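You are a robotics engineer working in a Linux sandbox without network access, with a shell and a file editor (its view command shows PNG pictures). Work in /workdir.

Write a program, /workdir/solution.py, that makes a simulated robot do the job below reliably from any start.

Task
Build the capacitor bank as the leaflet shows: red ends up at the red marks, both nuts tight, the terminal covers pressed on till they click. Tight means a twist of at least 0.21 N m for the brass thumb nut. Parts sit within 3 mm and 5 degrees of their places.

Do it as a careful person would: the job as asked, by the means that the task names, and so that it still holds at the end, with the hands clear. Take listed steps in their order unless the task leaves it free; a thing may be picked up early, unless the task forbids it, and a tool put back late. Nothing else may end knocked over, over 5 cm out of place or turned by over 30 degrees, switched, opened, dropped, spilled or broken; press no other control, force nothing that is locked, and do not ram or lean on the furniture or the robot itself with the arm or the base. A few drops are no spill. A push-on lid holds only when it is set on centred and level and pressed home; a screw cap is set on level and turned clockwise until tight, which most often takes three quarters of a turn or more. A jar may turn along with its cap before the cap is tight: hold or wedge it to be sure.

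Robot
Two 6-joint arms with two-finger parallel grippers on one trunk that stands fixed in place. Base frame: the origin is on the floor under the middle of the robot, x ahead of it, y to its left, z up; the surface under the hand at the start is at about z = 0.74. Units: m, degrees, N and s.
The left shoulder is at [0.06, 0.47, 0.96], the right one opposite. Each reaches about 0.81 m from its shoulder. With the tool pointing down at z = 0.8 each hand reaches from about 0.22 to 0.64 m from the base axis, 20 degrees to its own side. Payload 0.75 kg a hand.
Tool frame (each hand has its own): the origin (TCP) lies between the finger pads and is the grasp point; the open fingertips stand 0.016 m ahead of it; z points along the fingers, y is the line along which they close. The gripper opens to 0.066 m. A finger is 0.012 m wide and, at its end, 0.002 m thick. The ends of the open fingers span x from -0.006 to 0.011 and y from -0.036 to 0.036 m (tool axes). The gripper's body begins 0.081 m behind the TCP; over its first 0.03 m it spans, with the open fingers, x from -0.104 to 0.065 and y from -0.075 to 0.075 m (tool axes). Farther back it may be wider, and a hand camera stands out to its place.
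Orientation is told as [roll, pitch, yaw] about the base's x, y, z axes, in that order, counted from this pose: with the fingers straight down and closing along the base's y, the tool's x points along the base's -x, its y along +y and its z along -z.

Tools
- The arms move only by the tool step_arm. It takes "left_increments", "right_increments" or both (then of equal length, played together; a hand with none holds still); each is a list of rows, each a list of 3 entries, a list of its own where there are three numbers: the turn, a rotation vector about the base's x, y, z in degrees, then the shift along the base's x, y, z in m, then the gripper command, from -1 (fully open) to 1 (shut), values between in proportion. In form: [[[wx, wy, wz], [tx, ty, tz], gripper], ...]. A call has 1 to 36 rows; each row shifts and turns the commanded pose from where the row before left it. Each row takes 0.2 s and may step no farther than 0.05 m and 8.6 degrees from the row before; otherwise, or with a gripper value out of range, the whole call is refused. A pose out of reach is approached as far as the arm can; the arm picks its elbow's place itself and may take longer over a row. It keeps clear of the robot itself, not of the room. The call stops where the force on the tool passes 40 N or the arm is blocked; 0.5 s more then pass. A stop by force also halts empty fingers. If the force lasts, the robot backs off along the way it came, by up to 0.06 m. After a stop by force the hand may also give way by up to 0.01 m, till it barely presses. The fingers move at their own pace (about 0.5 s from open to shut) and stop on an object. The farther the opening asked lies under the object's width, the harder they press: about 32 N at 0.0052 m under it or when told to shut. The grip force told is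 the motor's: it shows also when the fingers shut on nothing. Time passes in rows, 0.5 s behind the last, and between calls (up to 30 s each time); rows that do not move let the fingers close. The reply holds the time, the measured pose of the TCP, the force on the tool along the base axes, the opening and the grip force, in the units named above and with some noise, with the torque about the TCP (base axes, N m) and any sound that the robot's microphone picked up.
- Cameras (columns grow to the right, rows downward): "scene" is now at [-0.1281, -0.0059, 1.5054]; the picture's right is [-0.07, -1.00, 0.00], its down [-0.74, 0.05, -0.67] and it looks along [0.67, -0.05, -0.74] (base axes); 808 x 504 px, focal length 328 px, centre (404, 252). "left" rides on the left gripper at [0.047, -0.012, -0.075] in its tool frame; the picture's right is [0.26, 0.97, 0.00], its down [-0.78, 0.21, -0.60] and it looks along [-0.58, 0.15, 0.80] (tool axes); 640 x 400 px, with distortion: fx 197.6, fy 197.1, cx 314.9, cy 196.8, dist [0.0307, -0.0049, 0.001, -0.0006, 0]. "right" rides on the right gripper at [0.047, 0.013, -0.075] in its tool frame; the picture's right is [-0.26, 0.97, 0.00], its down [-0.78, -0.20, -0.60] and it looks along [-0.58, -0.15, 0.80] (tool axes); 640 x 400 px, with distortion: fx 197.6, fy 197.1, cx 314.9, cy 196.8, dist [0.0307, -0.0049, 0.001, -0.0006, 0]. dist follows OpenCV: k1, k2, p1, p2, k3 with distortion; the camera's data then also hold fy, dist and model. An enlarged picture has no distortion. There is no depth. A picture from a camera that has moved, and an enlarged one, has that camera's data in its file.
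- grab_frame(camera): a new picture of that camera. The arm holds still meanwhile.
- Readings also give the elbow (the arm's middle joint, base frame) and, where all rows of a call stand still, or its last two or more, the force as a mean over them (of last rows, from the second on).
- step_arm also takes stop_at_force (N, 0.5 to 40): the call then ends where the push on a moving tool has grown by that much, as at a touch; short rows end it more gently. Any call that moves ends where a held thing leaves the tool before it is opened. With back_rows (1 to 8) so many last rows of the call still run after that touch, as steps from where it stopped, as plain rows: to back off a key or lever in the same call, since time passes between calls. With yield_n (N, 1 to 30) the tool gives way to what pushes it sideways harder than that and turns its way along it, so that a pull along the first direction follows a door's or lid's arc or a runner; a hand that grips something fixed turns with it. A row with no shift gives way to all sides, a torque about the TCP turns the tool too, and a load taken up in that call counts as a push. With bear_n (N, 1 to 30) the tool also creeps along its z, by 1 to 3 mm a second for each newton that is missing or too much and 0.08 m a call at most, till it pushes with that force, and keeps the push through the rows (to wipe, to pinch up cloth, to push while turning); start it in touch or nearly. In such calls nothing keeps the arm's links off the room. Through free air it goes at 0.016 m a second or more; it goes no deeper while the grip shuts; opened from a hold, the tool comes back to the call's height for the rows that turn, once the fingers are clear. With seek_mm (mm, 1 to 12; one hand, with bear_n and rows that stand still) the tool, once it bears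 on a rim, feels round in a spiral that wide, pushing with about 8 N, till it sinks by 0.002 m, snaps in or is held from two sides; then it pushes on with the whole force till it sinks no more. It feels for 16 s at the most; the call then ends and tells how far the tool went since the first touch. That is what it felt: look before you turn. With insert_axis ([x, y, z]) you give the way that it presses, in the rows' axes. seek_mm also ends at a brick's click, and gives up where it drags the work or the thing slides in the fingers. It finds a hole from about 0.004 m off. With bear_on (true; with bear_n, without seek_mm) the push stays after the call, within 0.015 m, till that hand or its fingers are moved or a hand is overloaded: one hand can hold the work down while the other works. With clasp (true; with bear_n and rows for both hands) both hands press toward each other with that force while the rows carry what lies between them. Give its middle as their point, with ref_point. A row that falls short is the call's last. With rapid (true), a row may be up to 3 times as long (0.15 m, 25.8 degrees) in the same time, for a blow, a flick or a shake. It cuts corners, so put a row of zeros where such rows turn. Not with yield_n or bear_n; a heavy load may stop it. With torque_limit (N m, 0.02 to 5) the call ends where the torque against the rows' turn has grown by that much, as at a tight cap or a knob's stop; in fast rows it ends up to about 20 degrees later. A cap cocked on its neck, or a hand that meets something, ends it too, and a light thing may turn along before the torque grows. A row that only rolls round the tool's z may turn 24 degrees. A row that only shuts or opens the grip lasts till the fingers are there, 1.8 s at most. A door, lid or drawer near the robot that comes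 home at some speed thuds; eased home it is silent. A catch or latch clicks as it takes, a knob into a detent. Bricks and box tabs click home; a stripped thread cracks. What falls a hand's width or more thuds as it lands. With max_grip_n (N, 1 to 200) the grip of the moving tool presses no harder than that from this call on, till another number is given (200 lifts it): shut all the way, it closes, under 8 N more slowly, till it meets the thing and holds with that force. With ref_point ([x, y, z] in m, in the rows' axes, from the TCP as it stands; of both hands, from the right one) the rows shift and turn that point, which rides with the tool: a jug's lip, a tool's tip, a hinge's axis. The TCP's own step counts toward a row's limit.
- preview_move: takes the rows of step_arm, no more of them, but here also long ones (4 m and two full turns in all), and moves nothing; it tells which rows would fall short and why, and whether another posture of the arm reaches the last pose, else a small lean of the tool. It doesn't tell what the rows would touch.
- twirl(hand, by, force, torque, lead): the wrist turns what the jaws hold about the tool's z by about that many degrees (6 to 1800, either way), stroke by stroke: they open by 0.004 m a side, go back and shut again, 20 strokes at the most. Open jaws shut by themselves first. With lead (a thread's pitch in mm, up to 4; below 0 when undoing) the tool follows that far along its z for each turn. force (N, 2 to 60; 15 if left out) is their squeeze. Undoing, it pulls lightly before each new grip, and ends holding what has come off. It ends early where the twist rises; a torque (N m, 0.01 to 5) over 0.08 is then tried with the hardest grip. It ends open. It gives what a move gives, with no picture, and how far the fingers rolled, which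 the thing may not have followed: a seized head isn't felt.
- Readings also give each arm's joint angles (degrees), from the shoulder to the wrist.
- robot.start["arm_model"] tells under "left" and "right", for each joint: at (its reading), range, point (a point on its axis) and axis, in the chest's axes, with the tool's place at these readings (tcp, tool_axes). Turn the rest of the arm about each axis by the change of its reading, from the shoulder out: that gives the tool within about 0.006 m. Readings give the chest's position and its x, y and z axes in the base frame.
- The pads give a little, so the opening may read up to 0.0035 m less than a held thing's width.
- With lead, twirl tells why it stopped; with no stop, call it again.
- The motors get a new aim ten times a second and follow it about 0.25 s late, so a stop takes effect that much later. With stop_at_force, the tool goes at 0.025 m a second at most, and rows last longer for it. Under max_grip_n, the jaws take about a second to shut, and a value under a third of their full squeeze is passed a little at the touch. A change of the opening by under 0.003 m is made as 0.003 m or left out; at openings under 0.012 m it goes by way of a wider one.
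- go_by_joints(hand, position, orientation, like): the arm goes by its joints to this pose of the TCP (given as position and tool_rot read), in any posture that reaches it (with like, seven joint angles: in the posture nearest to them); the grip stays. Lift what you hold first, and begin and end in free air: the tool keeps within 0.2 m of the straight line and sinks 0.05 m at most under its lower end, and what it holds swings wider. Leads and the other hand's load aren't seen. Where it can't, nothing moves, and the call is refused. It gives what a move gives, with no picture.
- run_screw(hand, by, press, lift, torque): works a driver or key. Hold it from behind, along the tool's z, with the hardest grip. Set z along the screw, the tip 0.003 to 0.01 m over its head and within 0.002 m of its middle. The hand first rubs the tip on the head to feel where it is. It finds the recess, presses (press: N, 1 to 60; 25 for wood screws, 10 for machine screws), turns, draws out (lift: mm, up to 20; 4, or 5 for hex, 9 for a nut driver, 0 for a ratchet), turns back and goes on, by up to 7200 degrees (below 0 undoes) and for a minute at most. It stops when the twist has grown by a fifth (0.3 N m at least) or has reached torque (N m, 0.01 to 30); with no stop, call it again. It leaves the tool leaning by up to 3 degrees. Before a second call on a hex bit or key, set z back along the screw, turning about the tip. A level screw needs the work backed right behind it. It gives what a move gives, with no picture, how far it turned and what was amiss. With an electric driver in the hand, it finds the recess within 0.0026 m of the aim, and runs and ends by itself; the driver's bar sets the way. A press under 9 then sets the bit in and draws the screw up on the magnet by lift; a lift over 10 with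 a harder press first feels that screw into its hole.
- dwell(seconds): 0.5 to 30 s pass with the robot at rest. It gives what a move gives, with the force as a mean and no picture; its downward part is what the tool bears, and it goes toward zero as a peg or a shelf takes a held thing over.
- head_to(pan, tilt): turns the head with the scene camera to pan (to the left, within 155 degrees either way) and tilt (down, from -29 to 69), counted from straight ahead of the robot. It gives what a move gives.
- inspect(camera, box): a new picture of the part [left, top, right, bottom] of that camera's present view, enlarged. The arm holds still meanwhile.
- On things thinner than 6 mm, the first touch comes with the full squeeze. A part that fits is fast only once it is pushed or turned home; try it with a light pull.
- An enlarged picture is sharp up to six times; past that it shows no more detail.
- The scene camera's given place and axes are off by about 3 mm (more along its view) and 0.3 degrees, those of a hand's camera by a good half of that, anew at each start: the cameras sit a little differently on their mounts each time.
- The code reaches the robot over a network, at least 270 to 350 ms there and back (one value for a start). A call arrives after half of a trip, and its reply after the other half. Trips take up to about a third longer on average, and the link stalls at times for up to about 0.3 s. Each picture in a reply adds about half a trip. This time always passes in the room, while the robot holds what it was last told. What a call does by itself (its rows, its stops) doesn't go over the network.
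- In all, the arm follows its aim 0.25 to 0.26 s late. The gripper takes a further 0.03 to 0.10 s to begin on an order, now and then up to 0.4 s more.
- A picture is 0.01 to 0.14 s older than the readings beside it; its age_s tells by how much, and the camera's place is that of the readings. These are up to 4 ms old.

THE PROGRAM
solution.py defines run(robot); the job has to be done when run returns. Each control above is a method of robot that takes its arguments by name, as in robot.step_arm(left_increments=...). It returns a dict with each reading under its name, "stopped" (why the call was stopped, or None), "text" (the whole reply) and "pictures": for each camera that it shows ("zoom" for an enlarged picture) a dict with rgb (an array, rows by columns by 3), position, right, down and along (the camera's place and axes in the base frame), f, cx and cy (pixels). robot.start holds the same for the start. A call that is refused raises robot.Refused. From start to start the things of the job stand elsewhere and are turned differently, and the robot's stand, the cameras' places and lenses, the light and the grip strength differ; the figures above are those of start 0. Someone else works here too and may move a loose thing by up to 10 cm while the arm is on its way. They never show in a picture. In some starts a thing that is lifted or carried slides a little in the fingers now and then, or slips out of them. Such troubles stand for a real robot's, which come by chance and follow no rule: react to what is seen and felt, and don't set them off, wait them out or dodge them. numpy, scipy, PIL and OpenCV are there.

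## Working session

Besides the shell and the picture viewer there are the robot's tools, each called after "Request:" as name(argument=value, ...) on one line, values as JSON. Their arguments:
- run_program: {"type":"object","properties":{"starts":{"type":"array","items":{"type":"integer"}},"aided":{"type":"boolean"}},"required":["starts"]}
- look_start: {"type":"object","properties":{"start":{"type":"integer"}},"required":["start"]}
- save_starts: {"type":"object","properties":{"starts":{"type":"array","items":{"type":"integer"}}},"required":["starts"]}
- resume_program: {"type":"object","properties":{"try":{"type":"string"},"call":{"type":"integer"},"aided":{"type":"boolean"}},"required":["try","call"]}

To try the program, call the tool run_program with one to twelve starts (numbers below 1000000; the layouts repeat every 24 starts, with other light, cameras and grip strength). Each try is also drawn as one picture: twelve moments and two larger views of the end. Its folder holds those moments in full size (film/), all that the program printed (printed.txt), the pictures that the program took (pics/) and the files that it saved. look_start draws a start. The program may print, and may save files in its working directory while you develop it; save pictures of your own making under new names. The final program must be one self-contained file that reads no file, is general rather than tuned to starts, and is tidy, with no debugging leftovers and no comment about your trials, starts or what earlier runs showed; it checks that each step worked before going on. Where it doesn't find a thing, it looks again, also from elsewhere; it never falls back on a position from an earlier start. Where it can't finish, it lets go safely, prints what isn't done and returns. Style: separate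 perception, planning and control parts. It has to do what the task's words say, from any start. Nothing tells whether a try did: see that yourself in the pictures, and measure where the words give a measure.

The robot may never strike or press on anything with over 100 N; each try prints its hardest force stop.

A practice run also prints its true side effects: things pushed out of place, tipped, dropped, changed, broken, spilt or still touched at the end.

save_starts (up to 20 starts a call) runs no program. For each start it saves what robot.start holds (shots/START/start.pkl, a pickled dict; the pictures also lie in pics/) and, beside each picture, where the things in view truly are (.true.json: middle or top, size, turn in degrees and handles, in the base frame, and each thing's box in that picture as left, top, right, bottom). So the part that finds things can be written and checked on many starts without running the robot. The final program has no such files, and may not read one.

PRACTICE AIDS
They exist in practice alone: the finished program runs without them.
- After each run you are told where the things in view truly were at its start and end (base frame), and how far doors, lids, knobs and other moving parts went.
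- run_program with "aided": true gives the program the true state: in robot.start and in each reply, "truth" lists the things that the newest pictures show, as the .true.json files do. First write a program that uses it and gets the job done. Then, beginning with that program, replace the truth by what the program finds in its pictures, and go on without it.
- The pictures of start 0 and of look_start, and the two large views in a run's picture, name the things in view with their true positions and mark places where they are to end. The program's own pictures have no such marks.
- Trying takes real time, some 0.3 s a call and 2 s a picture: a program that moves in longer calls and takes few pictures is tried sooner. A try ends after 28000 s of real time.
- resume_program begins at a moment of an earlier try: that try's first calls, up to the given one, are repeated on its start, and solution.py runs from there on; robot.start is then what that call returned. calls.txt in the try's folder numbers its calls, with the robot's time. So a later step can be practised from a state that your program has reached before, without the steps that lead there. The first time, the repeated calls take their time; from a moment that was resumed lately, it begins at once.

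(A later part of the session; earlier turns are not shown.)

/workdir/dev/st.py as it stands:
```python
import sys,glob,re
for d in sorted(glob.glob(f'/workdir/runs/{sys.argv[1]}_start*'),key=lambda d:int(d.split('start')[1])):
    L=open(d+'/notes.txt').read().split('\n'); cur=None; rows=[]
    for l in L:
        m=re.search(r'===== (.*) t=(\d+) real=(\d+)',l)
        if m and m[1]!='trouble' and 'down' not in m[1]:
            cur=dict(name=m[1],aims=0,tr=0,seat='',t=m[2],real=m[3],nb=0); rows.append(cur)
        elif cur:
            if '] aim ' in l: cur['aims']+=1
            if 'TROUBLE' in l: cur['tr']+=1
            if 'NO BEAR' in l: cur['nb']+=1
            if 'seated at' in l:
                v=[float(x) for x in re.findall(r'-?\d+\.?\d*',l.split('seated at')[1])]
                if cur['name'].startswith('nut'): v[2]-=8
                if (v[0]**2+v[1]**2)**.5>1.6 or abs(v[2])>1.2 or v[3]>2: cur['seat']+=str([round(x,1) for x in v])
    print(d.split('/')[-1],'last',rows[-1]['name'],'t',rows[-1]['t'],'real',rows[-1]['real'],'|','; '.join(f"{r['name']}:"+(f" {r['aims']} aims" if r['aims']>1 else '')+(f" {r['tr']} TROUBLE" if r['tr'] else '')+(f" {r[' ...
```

```bash
cd /workdir/dev; cat src/80_main*; cat src/77_fasten*
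```

```text
# ======================================================================================
# Control: the job, step by step
# ======================================================================================

class Builder(Fitter):
    """Works through the leaflet, and picks up the thread again after a trouble."""

    def __init__(self, robot):
        super().__init__(robot)
        self.places = leaflet()

    def steps(self):
        """The job's steps, each with its name."""
        steps = [("finding the parts", self.prepare)]
        steps += [(place.name, functools.partial(self.fill, place)) for place in self.places]
        nuts = [place for place in self.places if place.kind == "nut"]
        steps.insert(-2, ("tightening the nuts", functools.partial(self.fasten, *nuts)))
        return steps + [("clearing the hands", self.clear_away)]

    def clear_away(self):
        for arm in (self.rig.right, self.rig.left):
            self.park(arm)

    def prepare(self):
        self.clear_away()
        self.survey()
        self.calibrate(self.rig.left)
        self.park(self.rig.left)
        self.calibrate(self.rig.right)
        self.feel_floor(self.rig.right)

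    def fill(self, place):
        if place.part is None:
            self.fetch(place)
        if place.kind.endswith("cover"):
            self.click_on(self.rig.right, place)
        else:
            self.put(self.rig.right, place)

    def back_off(self, arm):
        """Lets go of all but its load, and lifts a hand clear of the work."""
        if arm.load and abs(arm.opening - width_of(arm.load.kind)) > 5 * MM:
            arm.load = None
        if not arm.load:
            arm.set_grip(grip_command(arm.opening + 0.008))
        on_guides = arm.load and self.holder.shape.distance(carry(inverse(self.holder.T), arm.load.p) * (1, 1, 0)) < 0.01
        rise = min(self.holder.p[2] + POST_TOP * MM + 0.012 - guides(arm.load)[:, 2].min(), 0.08) if on_guides else 0.03
        goal = shifted(arm.T, Z * rise) if arm.load else backed(arm.T, rise, Z)
        if rise > 0 and Room(self.rig.partner(arm).bodies(), []).clearance(hand_bodies(goal, arm.opening), 0) > 0.01:
            arm.glide(goal, free=False)
        arm.recall_command()

    def recover(self, afresh):
        """Draws both hands back and looks over the table. Afresh, it first lays down what it holds."""
        for arm in self.rig.arms.values():
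            self.back_off(arm)
        for arm in self.rig.arms.values():
            if afresh and arm.load and arm.load.kind != "cell":
                self.lay_down(arm)
        self.clear_away()
        if self.holder:
            self.survey_again()

    def persist(self, step):
        """Does a step, if need be several times."""
        for attempt in range(6):
            try:
                if attempt:
                    self.recover(attempt == 3)
                return step()
            except (Trouble, self.rig.robot.Refused) as trouble:
                note("TROUBLE", trouble)  #DEV
                checkpoint(self, "trouble")  #DEV
                last = trouble
        raise Trouble(str(last))

    def give_up(self):
        """Lays down what the hands hold and takes them away, as far as that can be done."""
        for action, arm in itertools.product((self.back_off, self.lay_down, self.park), self.rig.arms.values()):
            if arm.load or action != self.lay_down:
                try:
                    action(arm)
                except (Trouble, self.rig.robot.Refused) as trouble:
                    print(f"While stopping: {trouble}.")

    def build(self, first=0):
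        steps = self.steps()
        for number, (name, step) in enumerate(steps):
            if number < first: continue  #DEV
            self.number = number; checkpoint(self, name)  #DEV
            try:
                self.persist(step)
            except Trouble as trouble:
                self.give_up()
                print(f"Stopped, as {trouble}. Not done: {', '.join(name for name, _ in steps[number:])}.")
                return
        print("The capacitor bank is built.")


def run(robot):
    Builder(robot).build()
# ======================================================================================
# Control: screwing down the nuts and pressing on the covers
# ======================================================================================

PITCH = 1.25 * MM
CLEAR = 1.7 * MM          # a nut that is seen this high over the bar surely still runs free
SNUG, TIGHT, FIRM = 0.2, 0.34, 0.42   # N m at the wrist's motor, of which up to 0.1 is the wrist's own friction
ASTRIDE = width_of("nut") + 11 * MM


class Fitter(Worker):
    """The robot's skills with parts that have to be made fast."""

    def nut_height(self, arm, place):
        """Measures how far a nut stands above the bar."""
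        nut = place.part
        self.take_bearings(arm)
        if not self.sight(arm.side, nut, slack(np.array([0.4, 0.4, 1.5]), np.array([0.4, 0.4, 0]))):
            raise Trouble(f"{place.name} doesn't show on its post")
        seat = self.seat_for(place)
        nut.T = nut.seat = shifted(seat, Z * (nut.p[2] - seat[2, 3]))
        note("HEIGHT", place.name, round((nut.p[2] - seat[2, 3]) * 1e3, 2))  #DEV
        return nut.p[2] - seat[2, 3]

    def astride(self, arm, place):
        """The tool's pose for turning a nut, at the wrist's present roll."""
        stance, _ = turning_stance(arm, self.seat_for(place))
        return stance @ pose(R=about(2, arm.q[5] - arm.calibration.joints(stance)[5]))

    def straddle(self, arm, place):
        """Lowers the open fingers on both sides of a nut, clear of the bar and well down the knurl."""
        spare = 0.5 * max(place.part.p[2] - self.seat_for(place)[2, 3] - MM, 0)
        for attempt in range(7):
            goal, leeway = shifted(self.astride(arm, place), Z * spare), 0.25 * MM * attempt
            miss = twist_between(goal @ pose(Z * TIP), arm.T @ pose(Z * TIP))
            note("  straddle", tw(miss))  #DEV
            if size(miss[:2]) < 1.8 * MM + leeway and abs(miss[2]) < 1.6 * MM + spare + leeway / 2 and size(miss[3:]) < 3 * DEG:
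                return
            if size(miss[:2]) > 6 * MM and miss[2] < 0.012:
                break
            arm.steer(goal)
            arm.relax()
        raise Trouble(f"the fingers don't come to {place.name}")

    def reach_nut(self, arm, place):
        """Brings the open fingers to just above a nut."""
        stance, _ = turning_stance(arm, self.seat_for(place))
        note("reach", arm.side, angle(stance[:3, 2], -Z) / DEG, _ / DEG)  #DEV
        self.travel(arm, backed(stance, 0.04), ASTRIDE)
        for gap in (0.025, 0.012):
            self.nut_height(arm, place)
            arm.glide(backed(self.astride(arm, place), gap))

    def feel_bar(self, arm, place):
        """Touches the bar beside a nut, so as to know how low the fingertips may go."""
        stance = self.astride(arm, place)
        corner = carry(stance, Z * TIP)[2] - 6 * MM * np.sin(angle(stance[:3, 2], -Z))
        self.feel(arm, shifted(stance, Z * (self.seat_for(place)[2, 3] - corner)))
        arm.glide(self.astride(arm, place), free=False)

    def grip_nut(self, arm, place, roll, grip=1.0):
        """Lifts the open fingers, rolls them to an angle, lowers them and shuts them on a nut."""
        if abs(roll - arm.q[5]) > 70 * DEG:
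            arm.glide(backed(self.astride(arm, place), 0.009))
        arm.roll(roll)
        self.straddle(arm, place)
        arm.set_grip(grip)
        self.unsettle()
        if abs(arm.opening - width_of("nut")) > 2 * MM:
            raise Trouble(f"the fingers missed {place.name}")

    def leave_nut(self, arm, place):
        """Opens the fingers and tells how high the nut stands."""
        note("rolled", round(arm.opening * 1e3, 1), tw(twist_between(self.astride(arm, place), arm.T)), arm.force, arm.torque)  #DEV
        arm.set_grip(grip_command(ASTRIDE))
        self.unsettle()
        return self.nut_height(arm, place)

    def run_down(self, arm, place):
        """Spins a nut down till it is just clear of the bar. Its height is both reckoned and seen."""
        nut, height = place.part, self.nut_height(arm, place)
        allowed = 2 * np.pi * (height / PITCH + 3)
        while allowed > 0:
            left = (height - CLEAR) / PITCH * 2 * np.pi
            if left < 90 * DEG:
                return
            sweep = min(left, 2 * turning_stance(arm, self.seat_for(place))[1])
            self.grip_nut(arm, place, -sweep / 2, grip_command(width_of("nut") - 0.0045))
            arm.roll(sweep / 2)
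            height, allowed = height - PITCH * sweep / (2 * np.pi), allowed - sweep
            nut.T = nut.seat = shifted(self.seat_for(place), Z * height)
            height += 0.1 * np.sqrt(sweep) * (self.leave_nut(arm, place) - height)
            note("  filtered", round(height * 1e3, 2))  #DEV
        raise Trouble(f"{place.name} doesn't run down")

    def twist(self, arm, place, wanted, back=0.0):
        """Turns a nut with the hardest grip, a little at a time, till the wrist feels a twist; then back by an angle.

        Where the fingers slip first, they grip anew; after a few such slips a lesser twist will do, if it is tight.
        """
        stance, limit = turning_stance(arm, self.seat_for(place))
        skewed, allowed, peaks = 0.3 * np.sin(angle(stance[:3, 2], -Z)), 1300 * DEG, []
        while allowed > 0:
            roll, felt, peak = -min(limit, 100 * DEG), [0, 0], 0
            self.grip_nut(arm, place, roll)
            start = arm.T[:3, 3]
            while roll < min(limit, 130 * DEG) and peak < wanted and size(arm.T[:3, 3] - start) < 3.5 * MM:
                step = (16 if max(felt) < 0.15 and len(peaks) + (wanted > SNUG) < 1 else 8) * DEG
                roll, allowed = roll + step, allowed - step
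                arm.roll(roll)
                felt = [felt[1], -arm.torque @ arm.T[:3, 2] - skewed]
                peak = max(peak, np.mean(felt))
                note("twist", place.name, round(roll / DEG), round(arm.q[5] / DEG, 1), round(felt[1], 2), (arm.T[:3, 3] - start) * 1e3)  #DEV
            arm.roll(arm.q[5] - (peak >= wanted) * min(back, 2 * limit) - DEG)
            if self.leave_nut(arm, place) < CLEAR + MM and peak >= SNUG:
                peaks.append(peak)
                if peak >= wanted or (len(peaks) >= 3 and max(peaks) >= TIGHT):
                    return
        raise Trouble(f"{place.name} doesn't get tight")

    def fasten(self, first, second):
        """Tightens both nuts evenly, so that the bar stays level. The idle hand holds the holder by the other nut."""
        hands = {place: min(self.rig.arms.values(), key=lambda arm: size(place.part.p - arm.chain.shoulder))
                 for place in (first, second)}
        for place in (first, second):
            self.reach_nut(hands[place], place)
            self.feel_bar(hands[place], place)
            self.run_down(hands[place], place)
            checkpoint(self, place.name + " down")  #DEV
        for place, other, wanted, back in ((second, first, SNUG, 80 * DEG), (first, second, SNUG, 0),
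                                           (second, first, FIRM, 0), (first, second, FIRM, 0)):
            self.grip_nut(hands[other], other, 0)
            self.nut_height(hands[place], place)
            self.twist(hands[place], place, wanted, back)
            self.leave_nut(hands[other], other)
        for arm in hands.values():
            arm.glide(backed(arm.T, 0.04))
        self.park(self.rig.left)

    def press_home(self, arm, point, pushes):
        """Pushes down harder and harder till something clicks."""
        for newtons in pushes:
            if "snap" not in self.rig.heard:
                arm.press(point, newtons)
                note("press", newtons, arm.force, arm.T[:3, 3] * 1e3)  #DEV
        self.unsettle()

    def click_on(self, arm, place):
        """Presses a cover on: first as it is held, then, if it wants more, with the shut fingertips on its top."""
        if arm.load:
            self.put(arm, place, lambda arm: self.press_home(arm, arm.load.p, (6, 10, 14, 18)))
        for _ in range(3):
            if "snap" in self.rig.heard:
                return
            top = place.part.seat @ pose(Z * place.part.shape.bounds[1][2])
            grips = [(cost, top @ spin @ pose(R=grip[:3, :3]) @ pose(-Z * TIP))
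                     for cost, grip in grips_from_above(place.kind) for spin in spins(place.kind)]
            _, tool = best_stance(arm, self.room(arm, [place.part]), grips, 0, 0.03)
            if tool is None:
                break
            self.travel(arm, shifted(tool, Z * 0.025), 0)
            self.take_bearings(arm)
            for gap in (0.01, 0.004, 0.002):
                arm.steer(shifted(tool, Z * gap))
            self.press_home(arm, top[:3, 3], (3, 8, 14, 20, 25, 30))
            arm.glide(shifted(tool, Z * 0.03), free=False)
        if "snap" not in self.rig.heard:
            raise Trouble(f"the {place.name} doesn't click")
```

Request:
run_program(starts=[2,8,9,10,20,21])

```text
start 2: the program ran to its end; ended at 1611 s after 984 calls; force stops 0; side effects: none; picture: runs/035_start2/film.png
truly, at the start (base frame, m): capacitor cell middle [0.319, 0.196, 0.763], turned 101.0 degrees; capacitor cell middle [0.498, 0.245, 0.792], turned 72.0 degrees; capacitor cell middle [0.326, 0.064, 0.763], turned 26.0 degrees; capacitor cell middle [0.419, 0.171, 0.792], turned 100.0 degrees; capacitor cell middle [0.666, 0.183, 0.763], turned 106.0 degrees; capacitor cell middle [0.574, 0.242, 0.792], turned 128.0 degrees; link bar middle [0.375, -0.031, 0.756], turned -2.0 degrees; link bar middle [0.372, -0.083, 0.756], turned -5.0 degrees; link bar middle [0.369, -0.135, 0.756], turned -3.0 degrees; link bar middle [0.366, -0.187, 0.756], turned -1.0 degrees; link bar middle [0.364, -0.239, 0.756], turned -4.0 degrees; cell spacer middle [0.566, -0.11, 0.759], turned -88.0 degrees; clamp bar middle [0.642, -0.107, 0.761], turned -88.0 degrees; red terminal middle [0.549, -0.413, 0.756], turned 109.0 degrees; white terminal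 middle [0.617, -0.49, 0.756], turned 70.0 degrees; red terminal cover middle [0.387, -0.357, 0.751], turned -169.0 degrees
truly, at the end (base frame, m): capacitor cell middle [0.471, -0.052, 0.799], turned 150.0 degrees; capacitor cell middle [0.472, -0.102, 0.799], turned -130.0 degrees; capacitor cell middle [0.472, -0.155, 0.799], turned 144.0 degrees; capacitor cell middle [0.472, 0.001, 0.799], turned 0.0 degrees; capacitor cell middle [0.472, -0.259, 0.799], turned 150.0 degrees; capacitor cell middle [0.472, -0.207, 0.799], turned -158.0 degrees; link bar middle [0.472, -0.234, 0.756], turned 90.0 degrees; link bar middle [0.472, -0.026, 0.756], turned 90.0 degrees; link bar middle [0.471, -0.129, 0.756], turned 89.0 degrees; cell spacer middle [0.472, -0.129, 0.821], turned -90.0 degrees; clamp bar middle [0.471, -0.129, 0.849], turned -90.0 degrees; red terminal middle [0.472, 0.001, 0.855], turned 100.0 degrees; white terminal middle [0.472, -0.26, 0.855], turned 107.0 degrees; red terminal cover middle [0.387, -0.357, 0.751], turned -169.0 degrees; brass thumb nut middle [0.368, 0.098, 0.746], turned 12.0 degrees; black terminal cover middle [0.327, -0.438, 0.751], turned -137.0 degrees
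Stopped, as the nut isn't where it was. Not done: nut 2, tightening the nuts, red cover, black cover, clearing the hands.

start 8: the program ran to its end; ended at 2016 s after 1335 calls; force stops 0; side effects: none; picture: runs/035_start8/film.png
truly, at the start (base frame, m): capacitor cell middle [0.322, 0.206, 0.763], turned 159.0 degrees; capacitor cell middle [0.471, 0.228, 0.792], turned 74.0 degrees; capacitor cell middle [0.361, 0.064, 0.763], turned -103.0 degrees; capacitor cell middle [0.395, 0.152, 0.792], turned 102.0 degrees; capacitor cell middle [0.681, 0.178, 0.763], turned 17.0 degrees; capacitor cell middle [0.547, 0.228, 0.792], turned 130.0 degrees; link bar middle [0.37, -0.058, 0.756], turned -7.0 degrees; link bar middle [0.362, -0.109, 0.756], turned -10.0 degrees; link bar middle [0.354, -0.161, 0.756], turned -8.0 degrees; link bar middle [0.347, -0.212, 0.756], turned -6.0 degrees; link bar middle [0.339, -0.263, 0.756], turned -9.0 degrees; cell spacer middle [0.566, -0.118, 0.759], turned -89.0 degrees; clamp bar middle [0.643, -0.117, 0.761], turned -89.0 degrees; red terminal middle [0.55, -0.418, 0.756], turned -74.0 degrees; white terminal middle [0.657, -0.464, 0.756], turned -142.0 degrees; red terminal cover middle [0.44, -0.412, 0.751], turned -157.0 degrees
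truly, at the end (base frame, m): capacitor cell middle [0.47, -0.156, 0.799], turned 140.0 degrees; capacitor cell middle [0.47, -0.104, 0.799], turned 47.0 degrees; capacitor cell middle [0.469, -0.052, 0.799], turned 151.0 degrees; capacitor cell middle [0.468, 0.0, 0.799], turned -5.0 degrees; capacitor cell middle [0.471, -0.26, 0.799], turned 152.0 degrees; capacitor cell middle [0.47, -0.208, 0.799], turned -170.0 degrees; link bar middle [0.468, -0.026, 0.756], turned 90.0 degrees; link bar middle [0.469, -0.13, 0.756], turned 91.0 degrees; cell spacer middle [0.47, -0.13, 0.821], turned -89.0 degrees; clamp bar middle [0.47, -0.13, 0.849], turned -89.0 degrees; red terminal middle [0.468, 0.0, 0.855], turned -81.0 degrees; white terminal middle [0.471, -0.26, 0.855], turned -115.0 degrees; red terminal cover middle [0.44, -0.412, 0.751], turned -157.0 degrees; brass thumb nut middle [0.471, -0.314, 0.868], turned -89.0 degrees; black terminal cover middle [0.398, -0.472, 0.751], turned -110.0 degrees; brass thumb nut middle [0.308, 0.096, 0.746], turned 129.0 degrees
Stopped, as the nut isn't where it was. Not done: nut 2, tightening the nuts, red cover, black cover, clearing the hands.

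start 9: the program ran to its end; ended at 2308 s after 1473 calls; force stops 0; side effects: none; picture: runs/035_start9/film.png
truly, at the start (base frame, m): capacitor cell middle [0.319, 0.228, 0.763], turned -128.0 degrees; capacitor cell middle [0.49, 0.244, 0.792], turned 76.0 degrees; capacitor cell middle [0.356, 0.04, 0.763], turned -138.0 degrees; capacitor cell middle [0.416, 0.166, 0.792], turned 104.0 degrees; capacitor cell middle [0.693, 0.182, 0.763], turned -148.0 degrees; capacitor cell middle [0.565, 0.246, 0.792], turned 132.0 degrees; link bar middle [0.337, -0.062, 0.756], turned 8.0 degrees; link bar middle [0.343, -0.113, 0.756], turned 5.0 degrees; link bar middle [0.349, -0.165, 0.756], turned 7.0 degrees; link bar middle [0.355, -0.217, 0.756], turned 9.0 degrees; link bar middle [0.362, -0.268, 0.756], turned 6.0 degrees; cell spacer middle [0.57, -0.13, 0.759], turned -90.0 degrees; clamp bar middle [0.647, -0.13, 0.761], turned -90.0 degrees; red terminal middle [0.612, -0.43, 0.756], turned 96.0 degrees; white terminal middle [0.524, -0.381, 0.756], turned -56.0 degrees; red terminal cover middle [0.306, -0.335, 0.751], turned -15.0 degrees
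truly, at the end (base frame, m): capacitor cell middle [0.466, -0.052, 0.799], turned 151.0 degrees; capacitor cell middle [0.467, -0.103, 0.799], turned 58.0 degrees; capacitor cell middle [0.468, -0.154, 0.799], turned 154.0 degrees; capacitor cell middle [0.465, 0.0, 0.799], turned 13.0 degrees; capacitor cell middle [0.471, -0.259, 0.799], turned 152.0 degrees; capacitor cell middle [0.469, -0.207, 0.799], turned -169.0 degrees; link bar middle [0.47, -0.233, 0.756], turned 91.0 degrees; cell spacer middle [0.468, -0.129, 0.821], turned -89.0 degrees; clamp bar middle [0.467, -0.13, 0.849], turned -89.0 degrees; white terminal middle [0.471, -0.259, 0.855], turned -16.0 degrees; red terminal cover middle [0.466, 0.0, 0.867], turned -78.0 degrees; brass thumb nut middle [0.471, -0.313, 0.86], turned -88.0 degrees; black terminal cover middle [0.471, -0.259, 0.867], turned 30.0 degrees; brass thumb nut middle [0.465, 0.055, 0.86], turned -161.0 degrees
The capacitor bank is built.

start 10: the program ran to its end; ended at 2169 s after 1393 calls; force stops 0; side effects: none; picture: runs/035_start10/film.png
truly, at the start (base frame, m): capacitor cell middle [0.66, 0.163, 0.763], turned -169.0 degrees; capacitor cell middle [0.471, 0.228, 0.792], turned 74.0 degrees; capacitor cell middle [0.63, 0.271, 0.763], turned 9.0 degrees; capacitor cell middle [0.395, 0.152, 0.792], turned 102.0 degrees; capacitor cell middle [0.307, 0.144, 0.763], turned -146.0 degrees; capacitor cell middle [0.547, 0.228, 0.792], turned 130.0 degrees; link bar middle [0.374, 0.064, 0.756], turned 1.0 degrees; link bar middle [0.374, 0.012, 0.756], turned -2.0 degrees; link bar middle [0.373, -0.04, 0.756], turned 0.0 degrees; link bar middle [0.373, -0.092, 0.756], turned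 2.0 degrees; link bar middle [0.373, -0.144, 0.756], turned -1.0 degrees; cell spacer middle [0.564, -0.153, 0.759], turned -90.0 degrees; clamp bar middle [0.641, -0.153, 0.761], turned -90.0 degrees; red terminal middle [0.578, -0.409, 0.756], turned 87.0 degrees; white terminal middle [0.652, -0.438, 0.756], turned -99.0 degrees; red terminal cover middle [0.368, -0.261, 0.751], turned -164.0 degrees
truly, at the end (base frame, m): capacitor cell middle [0.47, -0.261, 0.799], turned 150.0 degrees; capacitor cell middle [0.469, -0.105, 0.799], turned 40.0 degrees; capacitor cell middle [0.469, -0.158, 0.799], turned 150.0 degrees; capacitor cell middle [0.468, -0.001, 0.799], turned 7.0 degrees; capacitor cell middle [0.468, -0.054, 0.799], turned 151.0 degrees; capacitor cell middle [0.47, -0.209, 0.799], turned 11.0 degrees; link bar middle [0.47, -0.235, 0.756], turned 90.0 degrees; link bar middle [0.469, -0.132, 0.756], turned 91.0 degrees; cell spacer middle [0.469, -0.131, 0.821], turned -90.0 degrees; clamp bar middle [0.468, -0.132, 0.849], turned -90.0 degrees; white terminal middle [0.47, -0.261, 0.855], turned -63.0 degrees; red terminal cover middle [0.467, -0.001, 0.867], turned -91.0 degrees; brass thumb nut middle [0.47, -0.316, 0.86], turned -7.0 degrees; black terminal cover middle [0.47, -0.261, 0.867], turned -52.0 degrees; brass thumb nut middle [0.468, 0.052, 0.86], turned 56.0 degrees
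The capacitor bank is built.

start 20: the program ran to its end; ended at 2070 s after 1259 calls; force stops 0; side effects: none; picture: runs/035_start20/film.png
truly, at the start (base frame, m): capacitor cell middle [0.299, 0.295, 0.763], turned -138.0 degrees; capacitor cell middle [0.471, 0.278, 0.792], turned 74.0 degrees; capacitor cell middle [0.633, 0.166, 0.763], turned -110.0 degrees; capacitor cell middle [0.395, 0.202, 0.792], turned 102.0 degrees; capacitor cell middle [0.314, 0.194, 0.763], turned -144.0 degrees; capacitor cell middle [0.547, 0.278, 0.792], turned 130.0 degrees; link bar middle [0.372, 0.093, 0.756], turned 2.0 degrees; link bar middle [0.373, 0.041, 0.756], turned -1.0 degrees; link bar middle [0.374, -0.011, 0.756], turned 1.0 degrees; link bar middle [0.375, -0.063, 0.756], turned 3.0 degrees; link bar middle [0.377, -0.115, 0.756], turned 0.0 degrees; cell spacer middle [0.561, -0.092, 0.759], turned -91.0 degrees; clamp bar middle [0.638, -0.093, 0.761], turned -91.0 degrees; red terminal middle [0.556, -0.352, 0.756], turned 12.0 degrees; white terminal middle [0.551, -0.444, 0.756], turned 82.0 degrees; red terminal cover middle [0.37, -0.24, 0.751], turned 34.0 degrees
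truly, at the end (base frame, m): capacitor cell middle [0.468, -0.002, 0.799], turned 154.0 degrees; capacitor cell middle [0.47, -0.158, 0.799], turned 51.0 degrees; capacitor cell middle [0.47, -0.21, 0.799], turned 150.0 degrees; capacitor cell middle [0.468, 0.05, 0.799], turned 51.0 degrees; capacitor cell middle [0.469, -0.106, 0.799], turned -29.0 degrees; capacitor cell middle [0.468, -0.054, 0.799], turned -5.0 degrees; link bar middle [0.469, -0.185, 0.756], turned 91.0 degrees; cell spacer middle [0.469, -0.08, 0.821], turned -90.0 degrees; clamp bar middle [0.468, -0.081, 0.849], turned -90.0 degrees; white terminal middle [0.47, -0.21, 0.855], turned 102.0 degrees; red terminal cover middle [0.468, 0.05, 0.867], turned 114.0 degrees; brass thumb nut middle [0.468, 0.103, 0.86], turned -162.0 degrees; black terminal cover middle [0.47, -0.21, 0.867], turned -23.0 degrees; brass thumb nut middle [0.47, -0.265, 0.86], turned -106.0 degrees
The capacitor bank is built.

start 21: the program ran to its end; ended at 271 s after 131 calls; force stops 0; side effects: none; picture: runs/035_start21/film.png
truly, at the start (base frame, m): capacitor cell middle [0.318, 0.183, 0.763], turned -63.0 degrees; capacitor cell middle [0.421, 0.378, 0.792], turned 74.0 degrees; capacitor cell middle [0.623, 0.316, 0.763], turned 78.0 degrees; capacitor cell middle [0.345, 0.302, 0.792], turned 102.0 degrees; capacitor cell middle [0.497, 0.302, 0.792], turned -64.0 degrees; capacitor cell middle [0.497, 0.378, 0.792], turned 130.0 degrees; link bar middle [0.286, 0.091, 0.756], turned 1.0 degrees; link bar middle [0.286, 0.039, 0.756], turned -2.0 degrees; link bar middle [0.286, -0.013, 0.756], turned 0.0 degrees; link bar middle [0.286, -0.065, 0.756], turned 2.0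 degrees; link bar middle [0.286, -0.117, 0.756], turned -1.0 degrees; cell spacer middle [0.511, -0.018, 0.759], turned -91.0 degrees; clamp bar middle [0.588, -0.019, 0.761], turned -91.0 degrees; red terminal middle [0.554, -0.267, 0.756], turned 73.0 degrees; white terminal middle [0.432, -0.31, 0.756], turned 2.0 degrees; red terminal cover middle [0.361, -0.221, 0.751], turned -97.0 degrees
truly, at the end (base frame, m): capacitor cell middle [0.318, 0.183, 0.763], turned -63.0 degrees; capacitor cell middle [0.421, 0.378, 0.792], turned 74.0 degrees; capacitor cell middle [0.623, 0.316, 0.763], turned 78.0 degrees; capacitor cell middle [0.345, 0.302, 0.792], turned 102.0 degrees; capacitor cell middle [0.497, 0.302, 0.792], turned -64.0 degrees; capacitor cell middle [0.497, 0.378, 0.792], turned 130.0 degrees; link bar middle [0.286, 0.091, 0.756], turned 1.0 degrees; link bar middle [0.286, 0.039, 0.756], turned -2.0 degrees; link bar middle [0.286, -0.013, 0.756], turned 0.0 degrees; link bar middle [0.286, -0.065, 0.756], turned 2.0 degrees; link bar middle [0.286, -0.117, 0.756], turned -1.0 degrees; cell spacer middle [0.511, -0.018, 0.759], turned -91.0 degrees; clamp bar middle [0.588, -0.019, 0.761], turned -91.0 degrees; red terminal middle [0.554, -0.267, 0.756], turned 73.0 degrees; white terminal middle [0.432, -0.31, 0.756], turned 2.0 degrees; red terminal cover middle [0.361, -0.221, 0.751], turned -97.0 degrees
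Stopped, as no link can be gripped. Not done: bottom link 1, bottom link 2, bottom link 3, cell 1, cell 2, cell 3, cell 4, cell 5, cell 6, spacer, top link 1, top link 2, red terminal, white terminal, clamp bar, nut 1, nut 2, tightening the nuts, red cover, black cover, clearing the hands.
```

```bash
cd /workdir/dev; python3 st.py 035 2>&1 | cut -c1-260; cat src/70_job.py
```

```text
035_start2 last END t 1611 real 2130 | bottom link 2: 4 aims; cell 5: 2 aims 1 nb; top link 2:[1.6, 0.5, 0.0, 1.8]; red terminal:[1.7, -0.1, 0.2, 0.6]; white terminal: 1 nb; clamp bar: 1 nb; nut 2: 4 aims 6 TROUBLE
035_start8 last END t 2016 real 3508 | bottom link 2: 2 aims; cell 3: 1 nb; cell 4: 1 nb; cell 6: 1 nb; white terminal: 1 nb[2.4, 0.8, -0.2, 0.1]; clamp bar: 1 TROUBLE 2 nb; nut 2: 37 aims 6 TROUBLE 6 nb[-3.2, -0.3, 1.5, 0.9]
035_start9 last END t 2308 real 4146 | bottom link 1: 2 aims[-0.6, 0.2, -1.2, 0.7]; bottom link 2: 4 aims 1 nb[0.9, -0.7, -1.2, 1.4]; bottom link 3: 2 aims; cell 3: 1 nb; cell 6: 1 nb; red terminal: 1 nb; clamp bar: 1 TROUBLE 2 nb; nut 2: 6 aims 1 nb; tighteni
035_start10 last END t 2169 real 4488 | bottom link 1: 2 aims[0.0, 0.1, -1.5, 0.8]; bottom link 2: 3 aims; cell 2: 1 nb; cell 3: 1 nb; cell 6: 1 nb; white terminal: 1 nb; clamp bar: 1 nb; nut 2: 14 aims 1 TROUBLE; red cover:[-1.5, -0.9, 1.0, 0.3]
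035_start20 last END t 2069 real 3728 | finding the parts: 1 nb; bottom link 1: 2 aims; cell 2: 1 TROUBLE 2 nb; cell 3: 2 aims; cell 4: 1 nb; cell 6: 1 nb; white terminal: 1 nb; clamp bar: 1 nb; nut 1: 1 nb; nut 2: 2 aims; red cover: 2 aims; black cover: 1 nb[
035_start21 last END t 270 real 295 | finding the parts: 1 nb; bottom link 1: 6 TROUBLE
# ======================================================================================
# Control: the bench as the robot knows it
# ======================================================================================

def seat_slack(part):
    """The play of a part in its seat."""
    return lying_slack(part, 0.7, {"link": 1.0, "spacer": 0.2, "bar": 0.2}.get(part.kind, 0), 0.25,
                       {"spacer": 0.1, "bar": 0.1}.get(part.kind, 0.5))


class Bench:
    """The robot and what it has seen of the table."""

    def __init__(self, robot):
        self.rig = Rig(robot)
        self.holder, self.loose, self.seated = None, [], []
        self.walls = [Body(DECK, np.eye(4))]
        self.play = 0.0   # by how many millimetres the holder may have slid since it was last seen

    @property
    def bodies(self):
        return [self.holder] + self.seated + self.loose if self.holder else []

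    def room(self, arm, without=()):
        return Room([b for b in self.bodies if b not in without] + self.rig.partner(arm).bodies(), self.walls)

    def travel(self, arm, goal, opening=None):
        """Takes an arm to a pose through free air. A stretched arm's friction can stop it; then it sets out again."""
        widest = max(arm.opening, opening or 0)
        for pace in (0.03 if arm.load else 0.04, 0.012, 0.012, 0.012):
            route = plan_route(arm.calibration, self.room(arm), lambda q: arm.bodies(q, widest)[:-1], arm.q,
                               arm.calibration.joints(goal))
            if route is None:
                raise Trouble(f"there is no free way for the {arm.side} arm")
            if opening is not None:
                arm.grip = grip_command(opening)
            stopped = arm.follow(route, pace)["stopped"]
            note("travel", arm.side, len(route), tw(twist_between(goal, arm.T)), "q", arm.q / DEG)  #DEV
            if not stopped or "force" not in stopped or arm.q[2] > 55 * DEG:
                break
        if stopped:
            raise Trouble(f"the {arm.side} arm was stopped on its way")
        if arm.adrift:
            arm.anchor()

    def park(self, arm):
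        goal = tool_pose((0.24, 0.55 * np.sign(arm.chain.shoulder[1]) - 0.05, 1.08), -Z, Y)
        if size(twist_between(goal, arm.T)[:3]) > 0.03:
            self.travel(arm, goal)

    def survey(self):
        """Finds all the parts, and with them the scene camera's true pose."""
        self.rig.scene_error = np.eye(4)
        for pan, tilt in ((0, 52), (-6, 48), (6, 56)):
            self.rig.call("head_to", pan=pan, tilt=tilt)
            view = self.rig.panorama(BENCH)
            given, finder = view.T, Finder(view)
            self.holder = next(iter(finder.find("holder", 1, [])), None)
            if self.holder:
                break
        else:
            raise Trouble("the holder isn't in sight")
        self.loose = []
        self.holder.T[2, 3] = rest_poses("holder")[0][2, 3]
        level = lying_slack(self.holder, 8, 2, 0.05, 0.01)
        self.holder.T = turned(self.holder.T, swing(self.holder.axis, Z), self.holder.p)
        refine([view], [self.holder], {view: slack(4, 0.35), self.holder: level})
        self.walls[1:] = [Body(LEAFLET, pose(self.holder.p))]
        for kind in list(COUNTS)[1:]:
            self.loose += finder.find(kind, COUNTS[kind], self.bodies + self.walls)
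        free = {body: lying_slack(body, 5, 3, 0.4, 0.2) for body in self.loose}
        heights = {body: min((T[2, 3] - body.p[2] for T in rest_poses(body.kind)), key=abs) for body in self.loose}
        priors = {body: shifted(body.T, Z * height) for body, height in heights.items()}
        (trace,), _ = refine([view], self.bodies, {view: slack(4, 0.35), self.holder: level, **free}, self.walls,
                             priors={view: given, **priors})
        self.rig.scene_error = view.T @ inverse(given)
        overlay(trace, "survey")  #DEV

    def others(self, *but):
        return [b for b in self.bodies + [a.load for a in self.rig.arms.values() if a.load] if b not in but]

    def track_holder(self, view, reaches):
        """Finds the holder anew in a view of the scene camera, within so many millimetres. Tells whether that worked."""
        for reach in reaches:
            probe = Body(self.holder.shape, self.holder.T)
            trace, _ = locate(view, [probe], probe, lying_slack(probe, reach, reach / 4, 0, 0), self.others(self.holder))
            note("  tracked", reach, np.round(trace.support(), 2), tw(twist_between(self.holder.T, probe.T)), probe.p * 1e3)  #DEV
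            overlay(trace, "track")  #DEV
            if trace.support()[0] > 0.6:
                self.move_holder(probe.T)
                self.play = 0.25
                return True
        return False

    def watch_holder(self):
        """Looks where the holder is, if a touch may have shifted it."""
        if self.play > 0.5:
            self.track_holder(self.rig.close_up("scene", [self.holder], 0.015), (self.play + 1, 12))

    def survey_again(self):
        """Finds the holder anew, and all loose parts that have been moved or lost."""
        view = self.rig.panorama(BENCH)
        finder = Finder(view)
        if not self.track_holder(view, (4, 15)):
            for holder in finder.find("holder", 1, []):
                self.move_holder(shifted(holder.T, Z * (self.holder.p[2] - holder.p[2])))
            self.unsettle(4)
        for part in list(self.loose):
            locate(view, [part], part, lying_slack(part, 2, 2, 0.2, 0.2), self.bodies)
            note("  still", part.kind, round(finder.mark(part, self.bodies), 2), part.p)  #DEV
            if finder.mark(part, self.bodies) < least_mark(part.kind):
                self.loose.remove(part)
        for fallen, kind in itertools.product((False, True), COUNTS):
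            if self.missing(kind):
                self.loose += finder.find(kind, self.missing(kind), self.bodies + self.walls, fallen=fallen)
        overlay(Trace(view, self.bodies), "survey")  #DEV

    def missing(self, kind):
        held = [arm.load for arm in self.rig.arms.values() if arm.load]
        return COUNTS[kind] - sum(body.kind == kind for body in self.bodies + held)

    def unsettle(self, play=1.5):
        """Notes that a touch may have shifted the holder."""
        self.play = max(self.play, play)

    def move_holder(self, T):
        """Notes a new pose of the holder and so of all that it holds."""
        motion = T @ inverse(self.holder.T)
        self.holder.T = T
        for part in self.seated:
            part.T, part.seat = motion @ part.T, motion @ part.seat
        return motion

    def take_bearings(self, arm):
        """Learns from a look at the holder where the hand and the holder truly are. Tells whether that worked."""
        self.watch_holder()
        view, landmarks = self.rig.view(arm.side), [self.holder] + self.seated
        sliding = lying_slack(self.holder, self.play + 0.05, self.play / 3 + 0.02, 0, 0)
        lever = np.eye(6)
        lever[:3, 3:] = np.cross(np.eye(3), view.T[:3, 3] - self.holder.p).T
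        doubt = covariance(arm.calibration.slack(arm.q)) + covariance(lever @ sliding)
        before, basis, poses = view.T, np.linalg.cholesky(doubt), [part.T for part in self.seated]
        case("bearings", view, landmarks, basis, self.others(*landmarks))  #DEV
        free = {view: 3 * basis, **{part: seat_slack(part) for part in self.seated}}
        trace, spread = locate(view, landmarks, view, basis, self.others(*landmarks), free, {part: part.seat for part in self.seated})
        share, in_sight = trace.support()
        note("bearings", arm.side, f"{share:.2f} {in_sight:.0f}", tw(twist_between(before, view.T)), "sd", tw(np.sqrt(np.diag(spread))))  #DEV
        overlay(trace, "bearings")  #DEV
        if not credible(trace) or in_sight < 25:
            note("  NO BEARINGS")  #DEV
            for part, T in zip(self.seated, poses):
                part.T = T
            if in_sight > 60:
                self.unsettle(4)
                self.watch_holder()
            return False
        noise = 2 * spread + covariance(slack(0.1, 0.03))
        slid = -covariance(sliding) @ lever.T @ np.linalg.solve(doubt + noise, twist_between(before, view.T))
        motion, self.play = self.move_holder(nudged(self.holder.T, slid)), 0.0
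        arm.calibration.learn(arm.q, motion @ view.camera, noise)
        arm.stands_at(arm.chain.pose(arm.q))
        return True

    def calibrate(self, arm):
        """Looks at the holder from several sides, with the hand rolled, to learn the arm's errors."""
        aside = np.sign(arm.chain.shoulder[1])
        for x, y, roll, lean in [(-60, 200, 0, 25), (-20, 190, -80, 20), (-100, 130, 60, 25), (-20, 150, 130, 25),
                                 (-130, 220, -140, 5), (-40, 240, 20, 0)]:
            p = self.holder.p + np.array([x, aside * y - (70 if aside < 0 else -30) * aside, 190]) * MM
            out = unit((p - arm.chain.shoulder) * (1, 1, 0))
            forward = turn(np.cross(out, Z) * lean * DEG) @ -Z
            goal = tool_pose(p, forward, turn(Z * aside * -roll * DEG) @ np.cross(Z, out))
            if arm.chain.ease(arm.calibration.joints(goal)) > 0:
                self.travel(arm, goal)
                self.take_bearings(arm)
        note("errors", arm.calibration.errors / arm.calibration.SPREAD, np.sqrt(np.diag(arm.calibration.doubt)) / arm.calibration.SPREAD)  #DEV
```

```bash
cd /workdir/dev; cat src/75_work.py
```

```text
# ======================================================================================
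# Control: picking up, passing on and putting in
# ======================================================================================

def misfit(part, seat):
    """How a part lies off a pose: the shift, the slope of its length (of a plate), and its tilt."""
    tilt = angle(part.axis, seat[:3, 2])
    if part.kind in PLATES:
        return part.p - seat[:3, 3], np.arcsin(min(size(np.cross(part.T[:3, 1], seat[:3, 1])), 1)), min(tilt, np.pi - tilt)
    return part.p - seat[:3, 3], 0, tilt


def is_down(part, seat, height, leeway=0.0):
    """Whether a part has come down to a height over its seat, all along and level."""
    shift, slope, tilt = misfit(part, seat)
    ends = 0.03 * np.sin(slope) if part.kind == "link" else 0
    return shift[2] + ends < height + 2 * MM + leeway and tilt < 4.5 * DEG and slope < (3 if part.kind == "link" else 1.1) * DEG


class Worker(Bench):
    """The robot's skills with single parts."""

    def sight(self, camera, part, basis):
        """Finds a part near where it is believed to be. Tells whether it is there."""
        view, before = self.rig.close_up(camera, [part], 0.015), part.T
        case(part.kind.replace(" ", "_"), view, part, basis, self.others(part))  #DEV
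        trace, spread = locate(view, [part], part, basis, self.others(part))
        note("sight", camera, part.kind, "%.2f %.0f" % trace.support(), tw(twist_between(before, part.T)), "sd", tw(np.sqrt(np.diag(spread))))  #DEV
        overlay(trace, "sight")  #DEV
        if not credible(trace):
            part.T = before
            return False
        return True

    def sight_whole(self, plate):
        """Finds a long plate with the scene camera, which alone sees both its ends."""
        return any(self.sight("scene", plate, scale * slack(np.array([1.2, 3, 1.2]), np.array([0.4, 0.4, 0.3]), plate.T[:3, :3]))
                   for scale in (1, 3))

    def check_hold(self, arm):
        """Measures how the load sits in the fingers."""
        if abs(arm.opening - width_of(arm.load.kind)) > 5 * MM:
            raise Trouble(f"the {arm.load.kind} isn't in the hand")
        slides = (slack(np.array([mm, 0.6, mm]), np.array([0.6, deg, 0.6]), arm.T[:3, :3]) for mm, deg in ((2.5, 3), (5, 9)))
        seen = any(self.sight(arm.side, arm.load, slide) for slide in slides)
        if not (arm.load.kind in LONG and self.sight_whole(arm.load)) and not seen:
            raise Trouble(f"the {arm.load.kind} doesn't show in the hand")
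        arm.hold = inverse(arm.T) @ arm.load.T

    def look(self, arm):
        """Measures the load against the holder. A long plate hides the holder from the hand's camera."""
        if arm.load.kind in LONG:
            self.watch_holder()
        else:
            self.take_bearings(arm)
        self.check_hold(arm)

    def feel(self, arm, goal):
        """Lets the fingertips down on a face that they should touch at a pose, to learn how far ahead they truly are."""
        stuck = 0
        for _ in range(12):
            before = arm.T[2, 3]
            arm.steer(shifted(goal, Z * (before - goal[2, 3] - 0.003 - 0.002 * stuck)), free=False)
            stuck = stuck + 1 if before - arm.T[2, 3] < 0.4 * MM else 0
            note("  feel", tw(twist_between(goal, arm.T)))  #DEV
            if stuck >= 2 and before - goal[2, 3] < 0.005:
                break
        self.unsettle()
        if self.take_bearings(arm) and stuck >= 2:
            note("floor", (goal[2, 3] - arm.T[2, 3]) * 1e3, arm.calibration.errors[6:9] * 1e3)  #DEV
            arm.calibration.learn_height(arm.q, goal[2, 3] - arm.T[2, 3])

    def feel_floor(self, arm):
        goal = tool_pose(carry(self.holder.T, (0, -0.104, TIP)), -Z, -X)
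        self.travel(arm, shifted(goal, Z * 0.03), 0.012)
        self.take_bearings(arm)
        for gap in (0.012, 0.005):
            arm.steer(shifted(goal, Z * gap))
        self.feel(arm, goal)
        arm.glide(shifted(goal, Z * 0.03), free=False)

    def grasp(self, arm, part, grip, toward, doubt):
        """Closes in on a part from a direction and grips it. doubt(mm) gives the part's slack."""
        for gaps, off in (((0.018,), 4), ((0.007, 0.002, 0), 1.5)):
            if not self.sight(arm.side, part, doubt(off)):
                raise Trouble(f"the {part.kind} isn't where it was")
            for gap in gaps:
                arm.steer(backed(part.T @ grip, gap, toward))
                note("  down", gap, tw(twist_between(backed(part.T @ grip, gap, toward), arm.T)))  #DEV
        for attempt in range(8):
            miss, leeway = arm.T[:3, 3] - (part.T @ grip)[:3, 3], 1 + 0.35 * max(attempt - 1, 0)
            if size(miss[:2]) < 1.2 * MM * leeway and abs(miss[2]) < (1.5 if part.kind == "cell" else 0.7) * MM * leeway:
                break
            arm.steer(part.T @ grip)
            note("  again", tw(twist_between(part.T @ grip, arm.T)))  #DEV
        else:
            raise Trouble(f"the fingers don't come to the {part.kind}")
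        hold = inverse(arm.T) @ part.T
        arm.set_grip(1.0)
        note("grasp", part.kind, arm.opening * 1e3, arm.force, tw(twist_between(part.T @ grip, arm.T)))  #DEV
        if abs(arm.opening - width_of(part.kind)) > 5 * MM:
            raise Trouble(f"the fingers missed the {part.kind}")
        arm.load, arm.hold = part, shifted(hold, -Y * (hold[1, 3] - inverse(grip)[1, 3]))

    def pick(self, arm, part, tool):
        """Comes down on a part, grips it and lifts it."""
        self.travel(arm, backed(tool, 0.055 if part.kind == "cell" else 0.045, Z), min(width_of(part.kind) + 0.014, WIDEST))
        self.take_bearings(arm)
        self.grasp(arm, part, inverse(part.T) @ tool, Z, lambda off: lying_slack(part, off, off, 0.15, 0.2))
        self.loose.remove(part)
        arm.glide(shifted(arm.T, Z * 0.035))
        self.check_hold(arm)

    def pass_on(self, giver, goal):
        """Passes a cell to the other hand, on its way to a goal."""
        taker, cell = self.rig.partner(giver), giver.load
        room = Room(self.bodies, self.walls)
        plans = (plan_handover(giver, taker, room, grip)[1] for grip in passing_grips(taker, room, goal))
        give, take = next(filter(None, plans), (None, None))
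        if give is None:
            raise Trouble("no way to pass the cell on")
        grip = inverse(give @ giver.hold) @ take
        self.park(taker)
        self.travel(giver, give)
        self.travel(taker, backed(take, 0.07), WIDEST)
        self.check_hold(giver)
        taker.glide(backed(cell.T @ grip, 0.045))
        giver.load = None
        try:
            self.grasp(taker, cell, grip, None, lambda off: slack(off, np.array([0.6, 0.6, 0]) * off, cell.T[:3, :3]))
        except Trouble:
            giver.load = cell
            taker.set_grip(-1.0)
            taker.glide(backed(taker.T, 0.06), free=False)
            raise
        giver.set_grip(-1.0)
        note("passed", tw(twist_between(take, taker.T)), tw(twist_between(give, giver.T)), giver.force, taker.force)  #DEV
        giver.glide(backed(giver.T, 0.06))
        self.check_hold(taker)
        return taker

    def take(self, place):
        """Picks up the handiest loose part for a place. Gives the arm that holds it."""
        arms, goal = (self.rig.left, self.rig.right), self.holder.T @ place.T

        def plan(part):
            if part.kind == "cell":
                return *plan_cell(arms, [self.room(arm, [part]) for arm in arms], part, goal), part
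            cost, tool = plan_carry(arms[1], self.room(arms[1], [part]), part, goal, place.depth + 0.02)
            return cost, arms[1], tool, part

        if place.kind == "cell":
            self.park(self.rig.right)
        plans = [plan(part) for part in self.loose if part.kind == place.kind]
        if not plans:
            raise Trouble(f"no {place.kind} is in sight")
        cost, arm, tool, part = min(plans, key=lambda option: option[0])
        note("take", cost, arm.side, part.p)  #DEV
        if tool is None:
            raise Trouble(f"no {place.kind} can be gripped")
        self.pick(arm, part, tool)
        return arm

    def fetch(self, place):
        """Gets the part for a place into the right hand, gripped at the end that is to be on top."""
        goal = self.holder.T @ place.T
        arm = next((arm for arm in self.rig.arms.values() if arm.load), None) or self.take(place)
        if place.kind == "cell":
            while arm is self.rig.left or arm.hold[2, 2] * goal[2, 2] > -0.7:
                arm = self.pass_on(arm, goal)
            self.park(self.rig.left)

    def lay_down(self, arm):
        """Lays the load on a free stretch of table."""
        part, goal = arm.load, plan_laying(arm, self.room(arm), BENCH + [[0.06, 0.1], [-0.12, -0.05]])
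        if goal is None:
            raise Trouble(f"there is no room to lay down the {part.kind}")
        self.travel(arm, shifted(goal, Z * 0.04))
        self.take_bearings(arm)
        self.sink(arm, goal @ arm.hold, -0.002)
        self.let_go(arm)
        self.loose.append(part)

    def bring(self, arm, goal, **options):
        """Steers the load to a pose. Tells how far its guides then are from their places, seen from above."""
        arm.steer(goal @ inverse(arm.hold), guides(arm.load), **options)
        return guides(arm.load) - carry(goal @ inverse(arm.load.T), guides(arm.load))

    def line_up(self, arm, seat, gap):
        """Brings the load right over its seat."""
        for _ in range(5):
            miss = self.bring(arm, shifted(seat, Z * gap))
            note("  line", gap, (miss * 1e3).round(1).ravel(), tw(twist_between(seat, arm.load.T))[3:])  #DEV
            if np.abs(miss[:, :2]).max() < 0.7 * MM and miss[:, 2].min() < 1.5 * MM:
                break

    def sink(self, arm, seat, floor, rim=np.inf):
        """Lets the load down to a height over its seat, or till it sinks no more. Below a rim it gives way to its guides.

        Tells how far beside the seat it first met something.
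        """
        press, aside, landing = 0.003, np.zeros(3), None
        while press < 0.007:
            height = arm.load.p[2] - seat[2, 3]
            if height < floor:
                break
            miss = self.bring(arm, shifted(seat, aside + Z * max(height - press, -0.003)), free=False).mean(0) * (1, 1, 0)
            sunk = height - (arm.load.p[2] - seat[2, 3])
            note("  sink", round(press * 1e3, 1), (aside[:2] * 1e3).round(1), tw(twist_between(seat, arm.load.T)))  #DEV
            if landing is None and height - sunk < rim + 3 * MM:
                landing = miss + aside
            if sunk > 0.6 * MM:
                press = 0.003
            elif height - sunk < 1.2 * MM or (height - sunk > rim and press > 0.004):
                break
            else:
                press, aside = press + 0.0012, aside + 0.7 * miss * (height - sunk < rim)
        return np.zeros(3) if landing is None else landing

    def seat_for(self, place):
        """The pose for a place's part, shifted by the play of the parts that it is slipped over."""
        goal = self.holder.T @ place.T
        plays = [carry(under.part.T @ inverse(under.part.seat), goal[:3, 3]) - goal[:3, 3] + under.part.seat[:3, 3]
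                 - carry(self.holder.T, under.T[:3, 3]) for under in place.over]
        return shifted(goal, np.mean(plays, 0) * (1, 1, 0)) if plays else goal

    def hover(self, arm, place):
        """Carries the load to just above its guides. Gives its pose in the seat."""
        kind = place.kind
        _, tool = best_stance(arm, self.room(arm), stances(kind, self.seat_for(place), inverse(arm.hold)),
                              width_of(kind) + 0.006, place.depth + 0.02)
        if tool is None:
            raise Trouble(f"no way to put in the {place.name}")
        seat = tool @ arm.hold
        self.travel(arm, shifted(tool, Z * (place.depth + 0.025)))
        for gap in (0.012, 0.005):
            self.look(arm)
            seat = pose(self.seat_for(place)[:3, 3], seat[:3, :3])
            miss = self.bring(arm, shifted(seat, Z * (place.depth + gap)))
            note("  bring", gap, (miss * 1e3).round(1).ravel())  #DEV
        return seat

    def insert(self, arm, place, seat):
        """Lets the load down to where it comes to rest. Where it catches on a rim, it is lifted and tried a little aside."""
        landings = []
        for attempt in range(10):
            seat, aside = pose(self.seat_for(place)[:3, 3], seat[:3, :3]), next_aim(landings)
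            note("aim", aside * 1e3)  #DEV
            self.line_up(arm, shifted(seat, aside), place.depth + 0.002)
            for floor in ([place.depth - 0.01] if place.depth - place.rest > 0.02 else []) + [place.rest - 0.002]:
                landing = aside + self.sink(arm, shifted(seat, aside), floor, place.depth - 0.002)
                self.unsettle(0.7)
                self.look(arm)
                note("held at", tw(twist_between(seat, arm.load.T)), "landing", landing * 1e3)  #DEV
                if not is_down(arm.load, seat, max(floor, place.rest), 0.12 * MM * attempt):
                    break
            else:
                return
            landings.append(landing)
            arm.glide(shifted(arm.T, Z * (place.depth + 0.007 + seat[2, 3] - arm.load.p[2])), free=False)
            self.look(arm)
        raise Trouble(f"the {place.name} doesn't go in")

    def let_go(self, arm):
        """Opens the fingers a little and draws them away."""
        part, arm.load = arm.load, None
        arm.relax()
        arm.set_grip(grip_command(width_of(part.kind) + 0.007))
        arm.glide(backed(arm.T, 0.048 if part.kind == "cell" else 0.035, Z))

    def sits(self, arm, place, part, seat, leeway):
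        """Tells whether a part that was let go sits in its place."""
        if not (part.kind in LONG and self.sight_whole(part)) \
                and not any(self.sight(camera, part, slack(1.5, 1.5)) for camera in (arm.side, "scene")):
            raise Trouble(f"the {place.name} doesn't show in its place")
        seat = pose(self.seat_for(place)[:3, 3], seat[:3, :3])
        note("seated at", misfit(part, seat)[0] * 1e3, round(misfit(part, seat)[2] / DEG, 1))  #DEV
        return size(misfit(part, seat)[0][:2]) < 2.6 * MM + leeway and is_down(part, seat, place.rest, 0.5 * MM + leeway)

    def put(self, arm, place, make_fast=None):
        """Puts the load in its place. If it then doesn't sit right, it is taken again."""
        part = arm.load
        for attempt in range(3):
            seat = self.hover(arm, place)
            self.rig.heard = ""
            self.insert(arm, place, seat)
            if make_fast:
                make_fast(arm)
            self.let_go(arm)
            self.unsettle(0.7)
            part.seat = pose(self.seat_for(place)[:3, 3] + Z * place.rest, seat[:3, :3])
            self.seated.append(part)
            try:
                self.take_bearings(arm)
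                if self.sits(arm, place, part, seat, 0.4 * MM * attempt):
                    place.part = part
                    return
            finally:
                if place.part is None:
                    self.seated.remove(part)
            self.grasp(arm, part, inverse(arm.hold), Z, lambda off: slack(off / 2, off / 2))
            arm.glide(shifted(arm.T, Z * (place.depth + 0.01)), free=False)
        raise Trouble(f"the {place.name} doesn't sit right")
```

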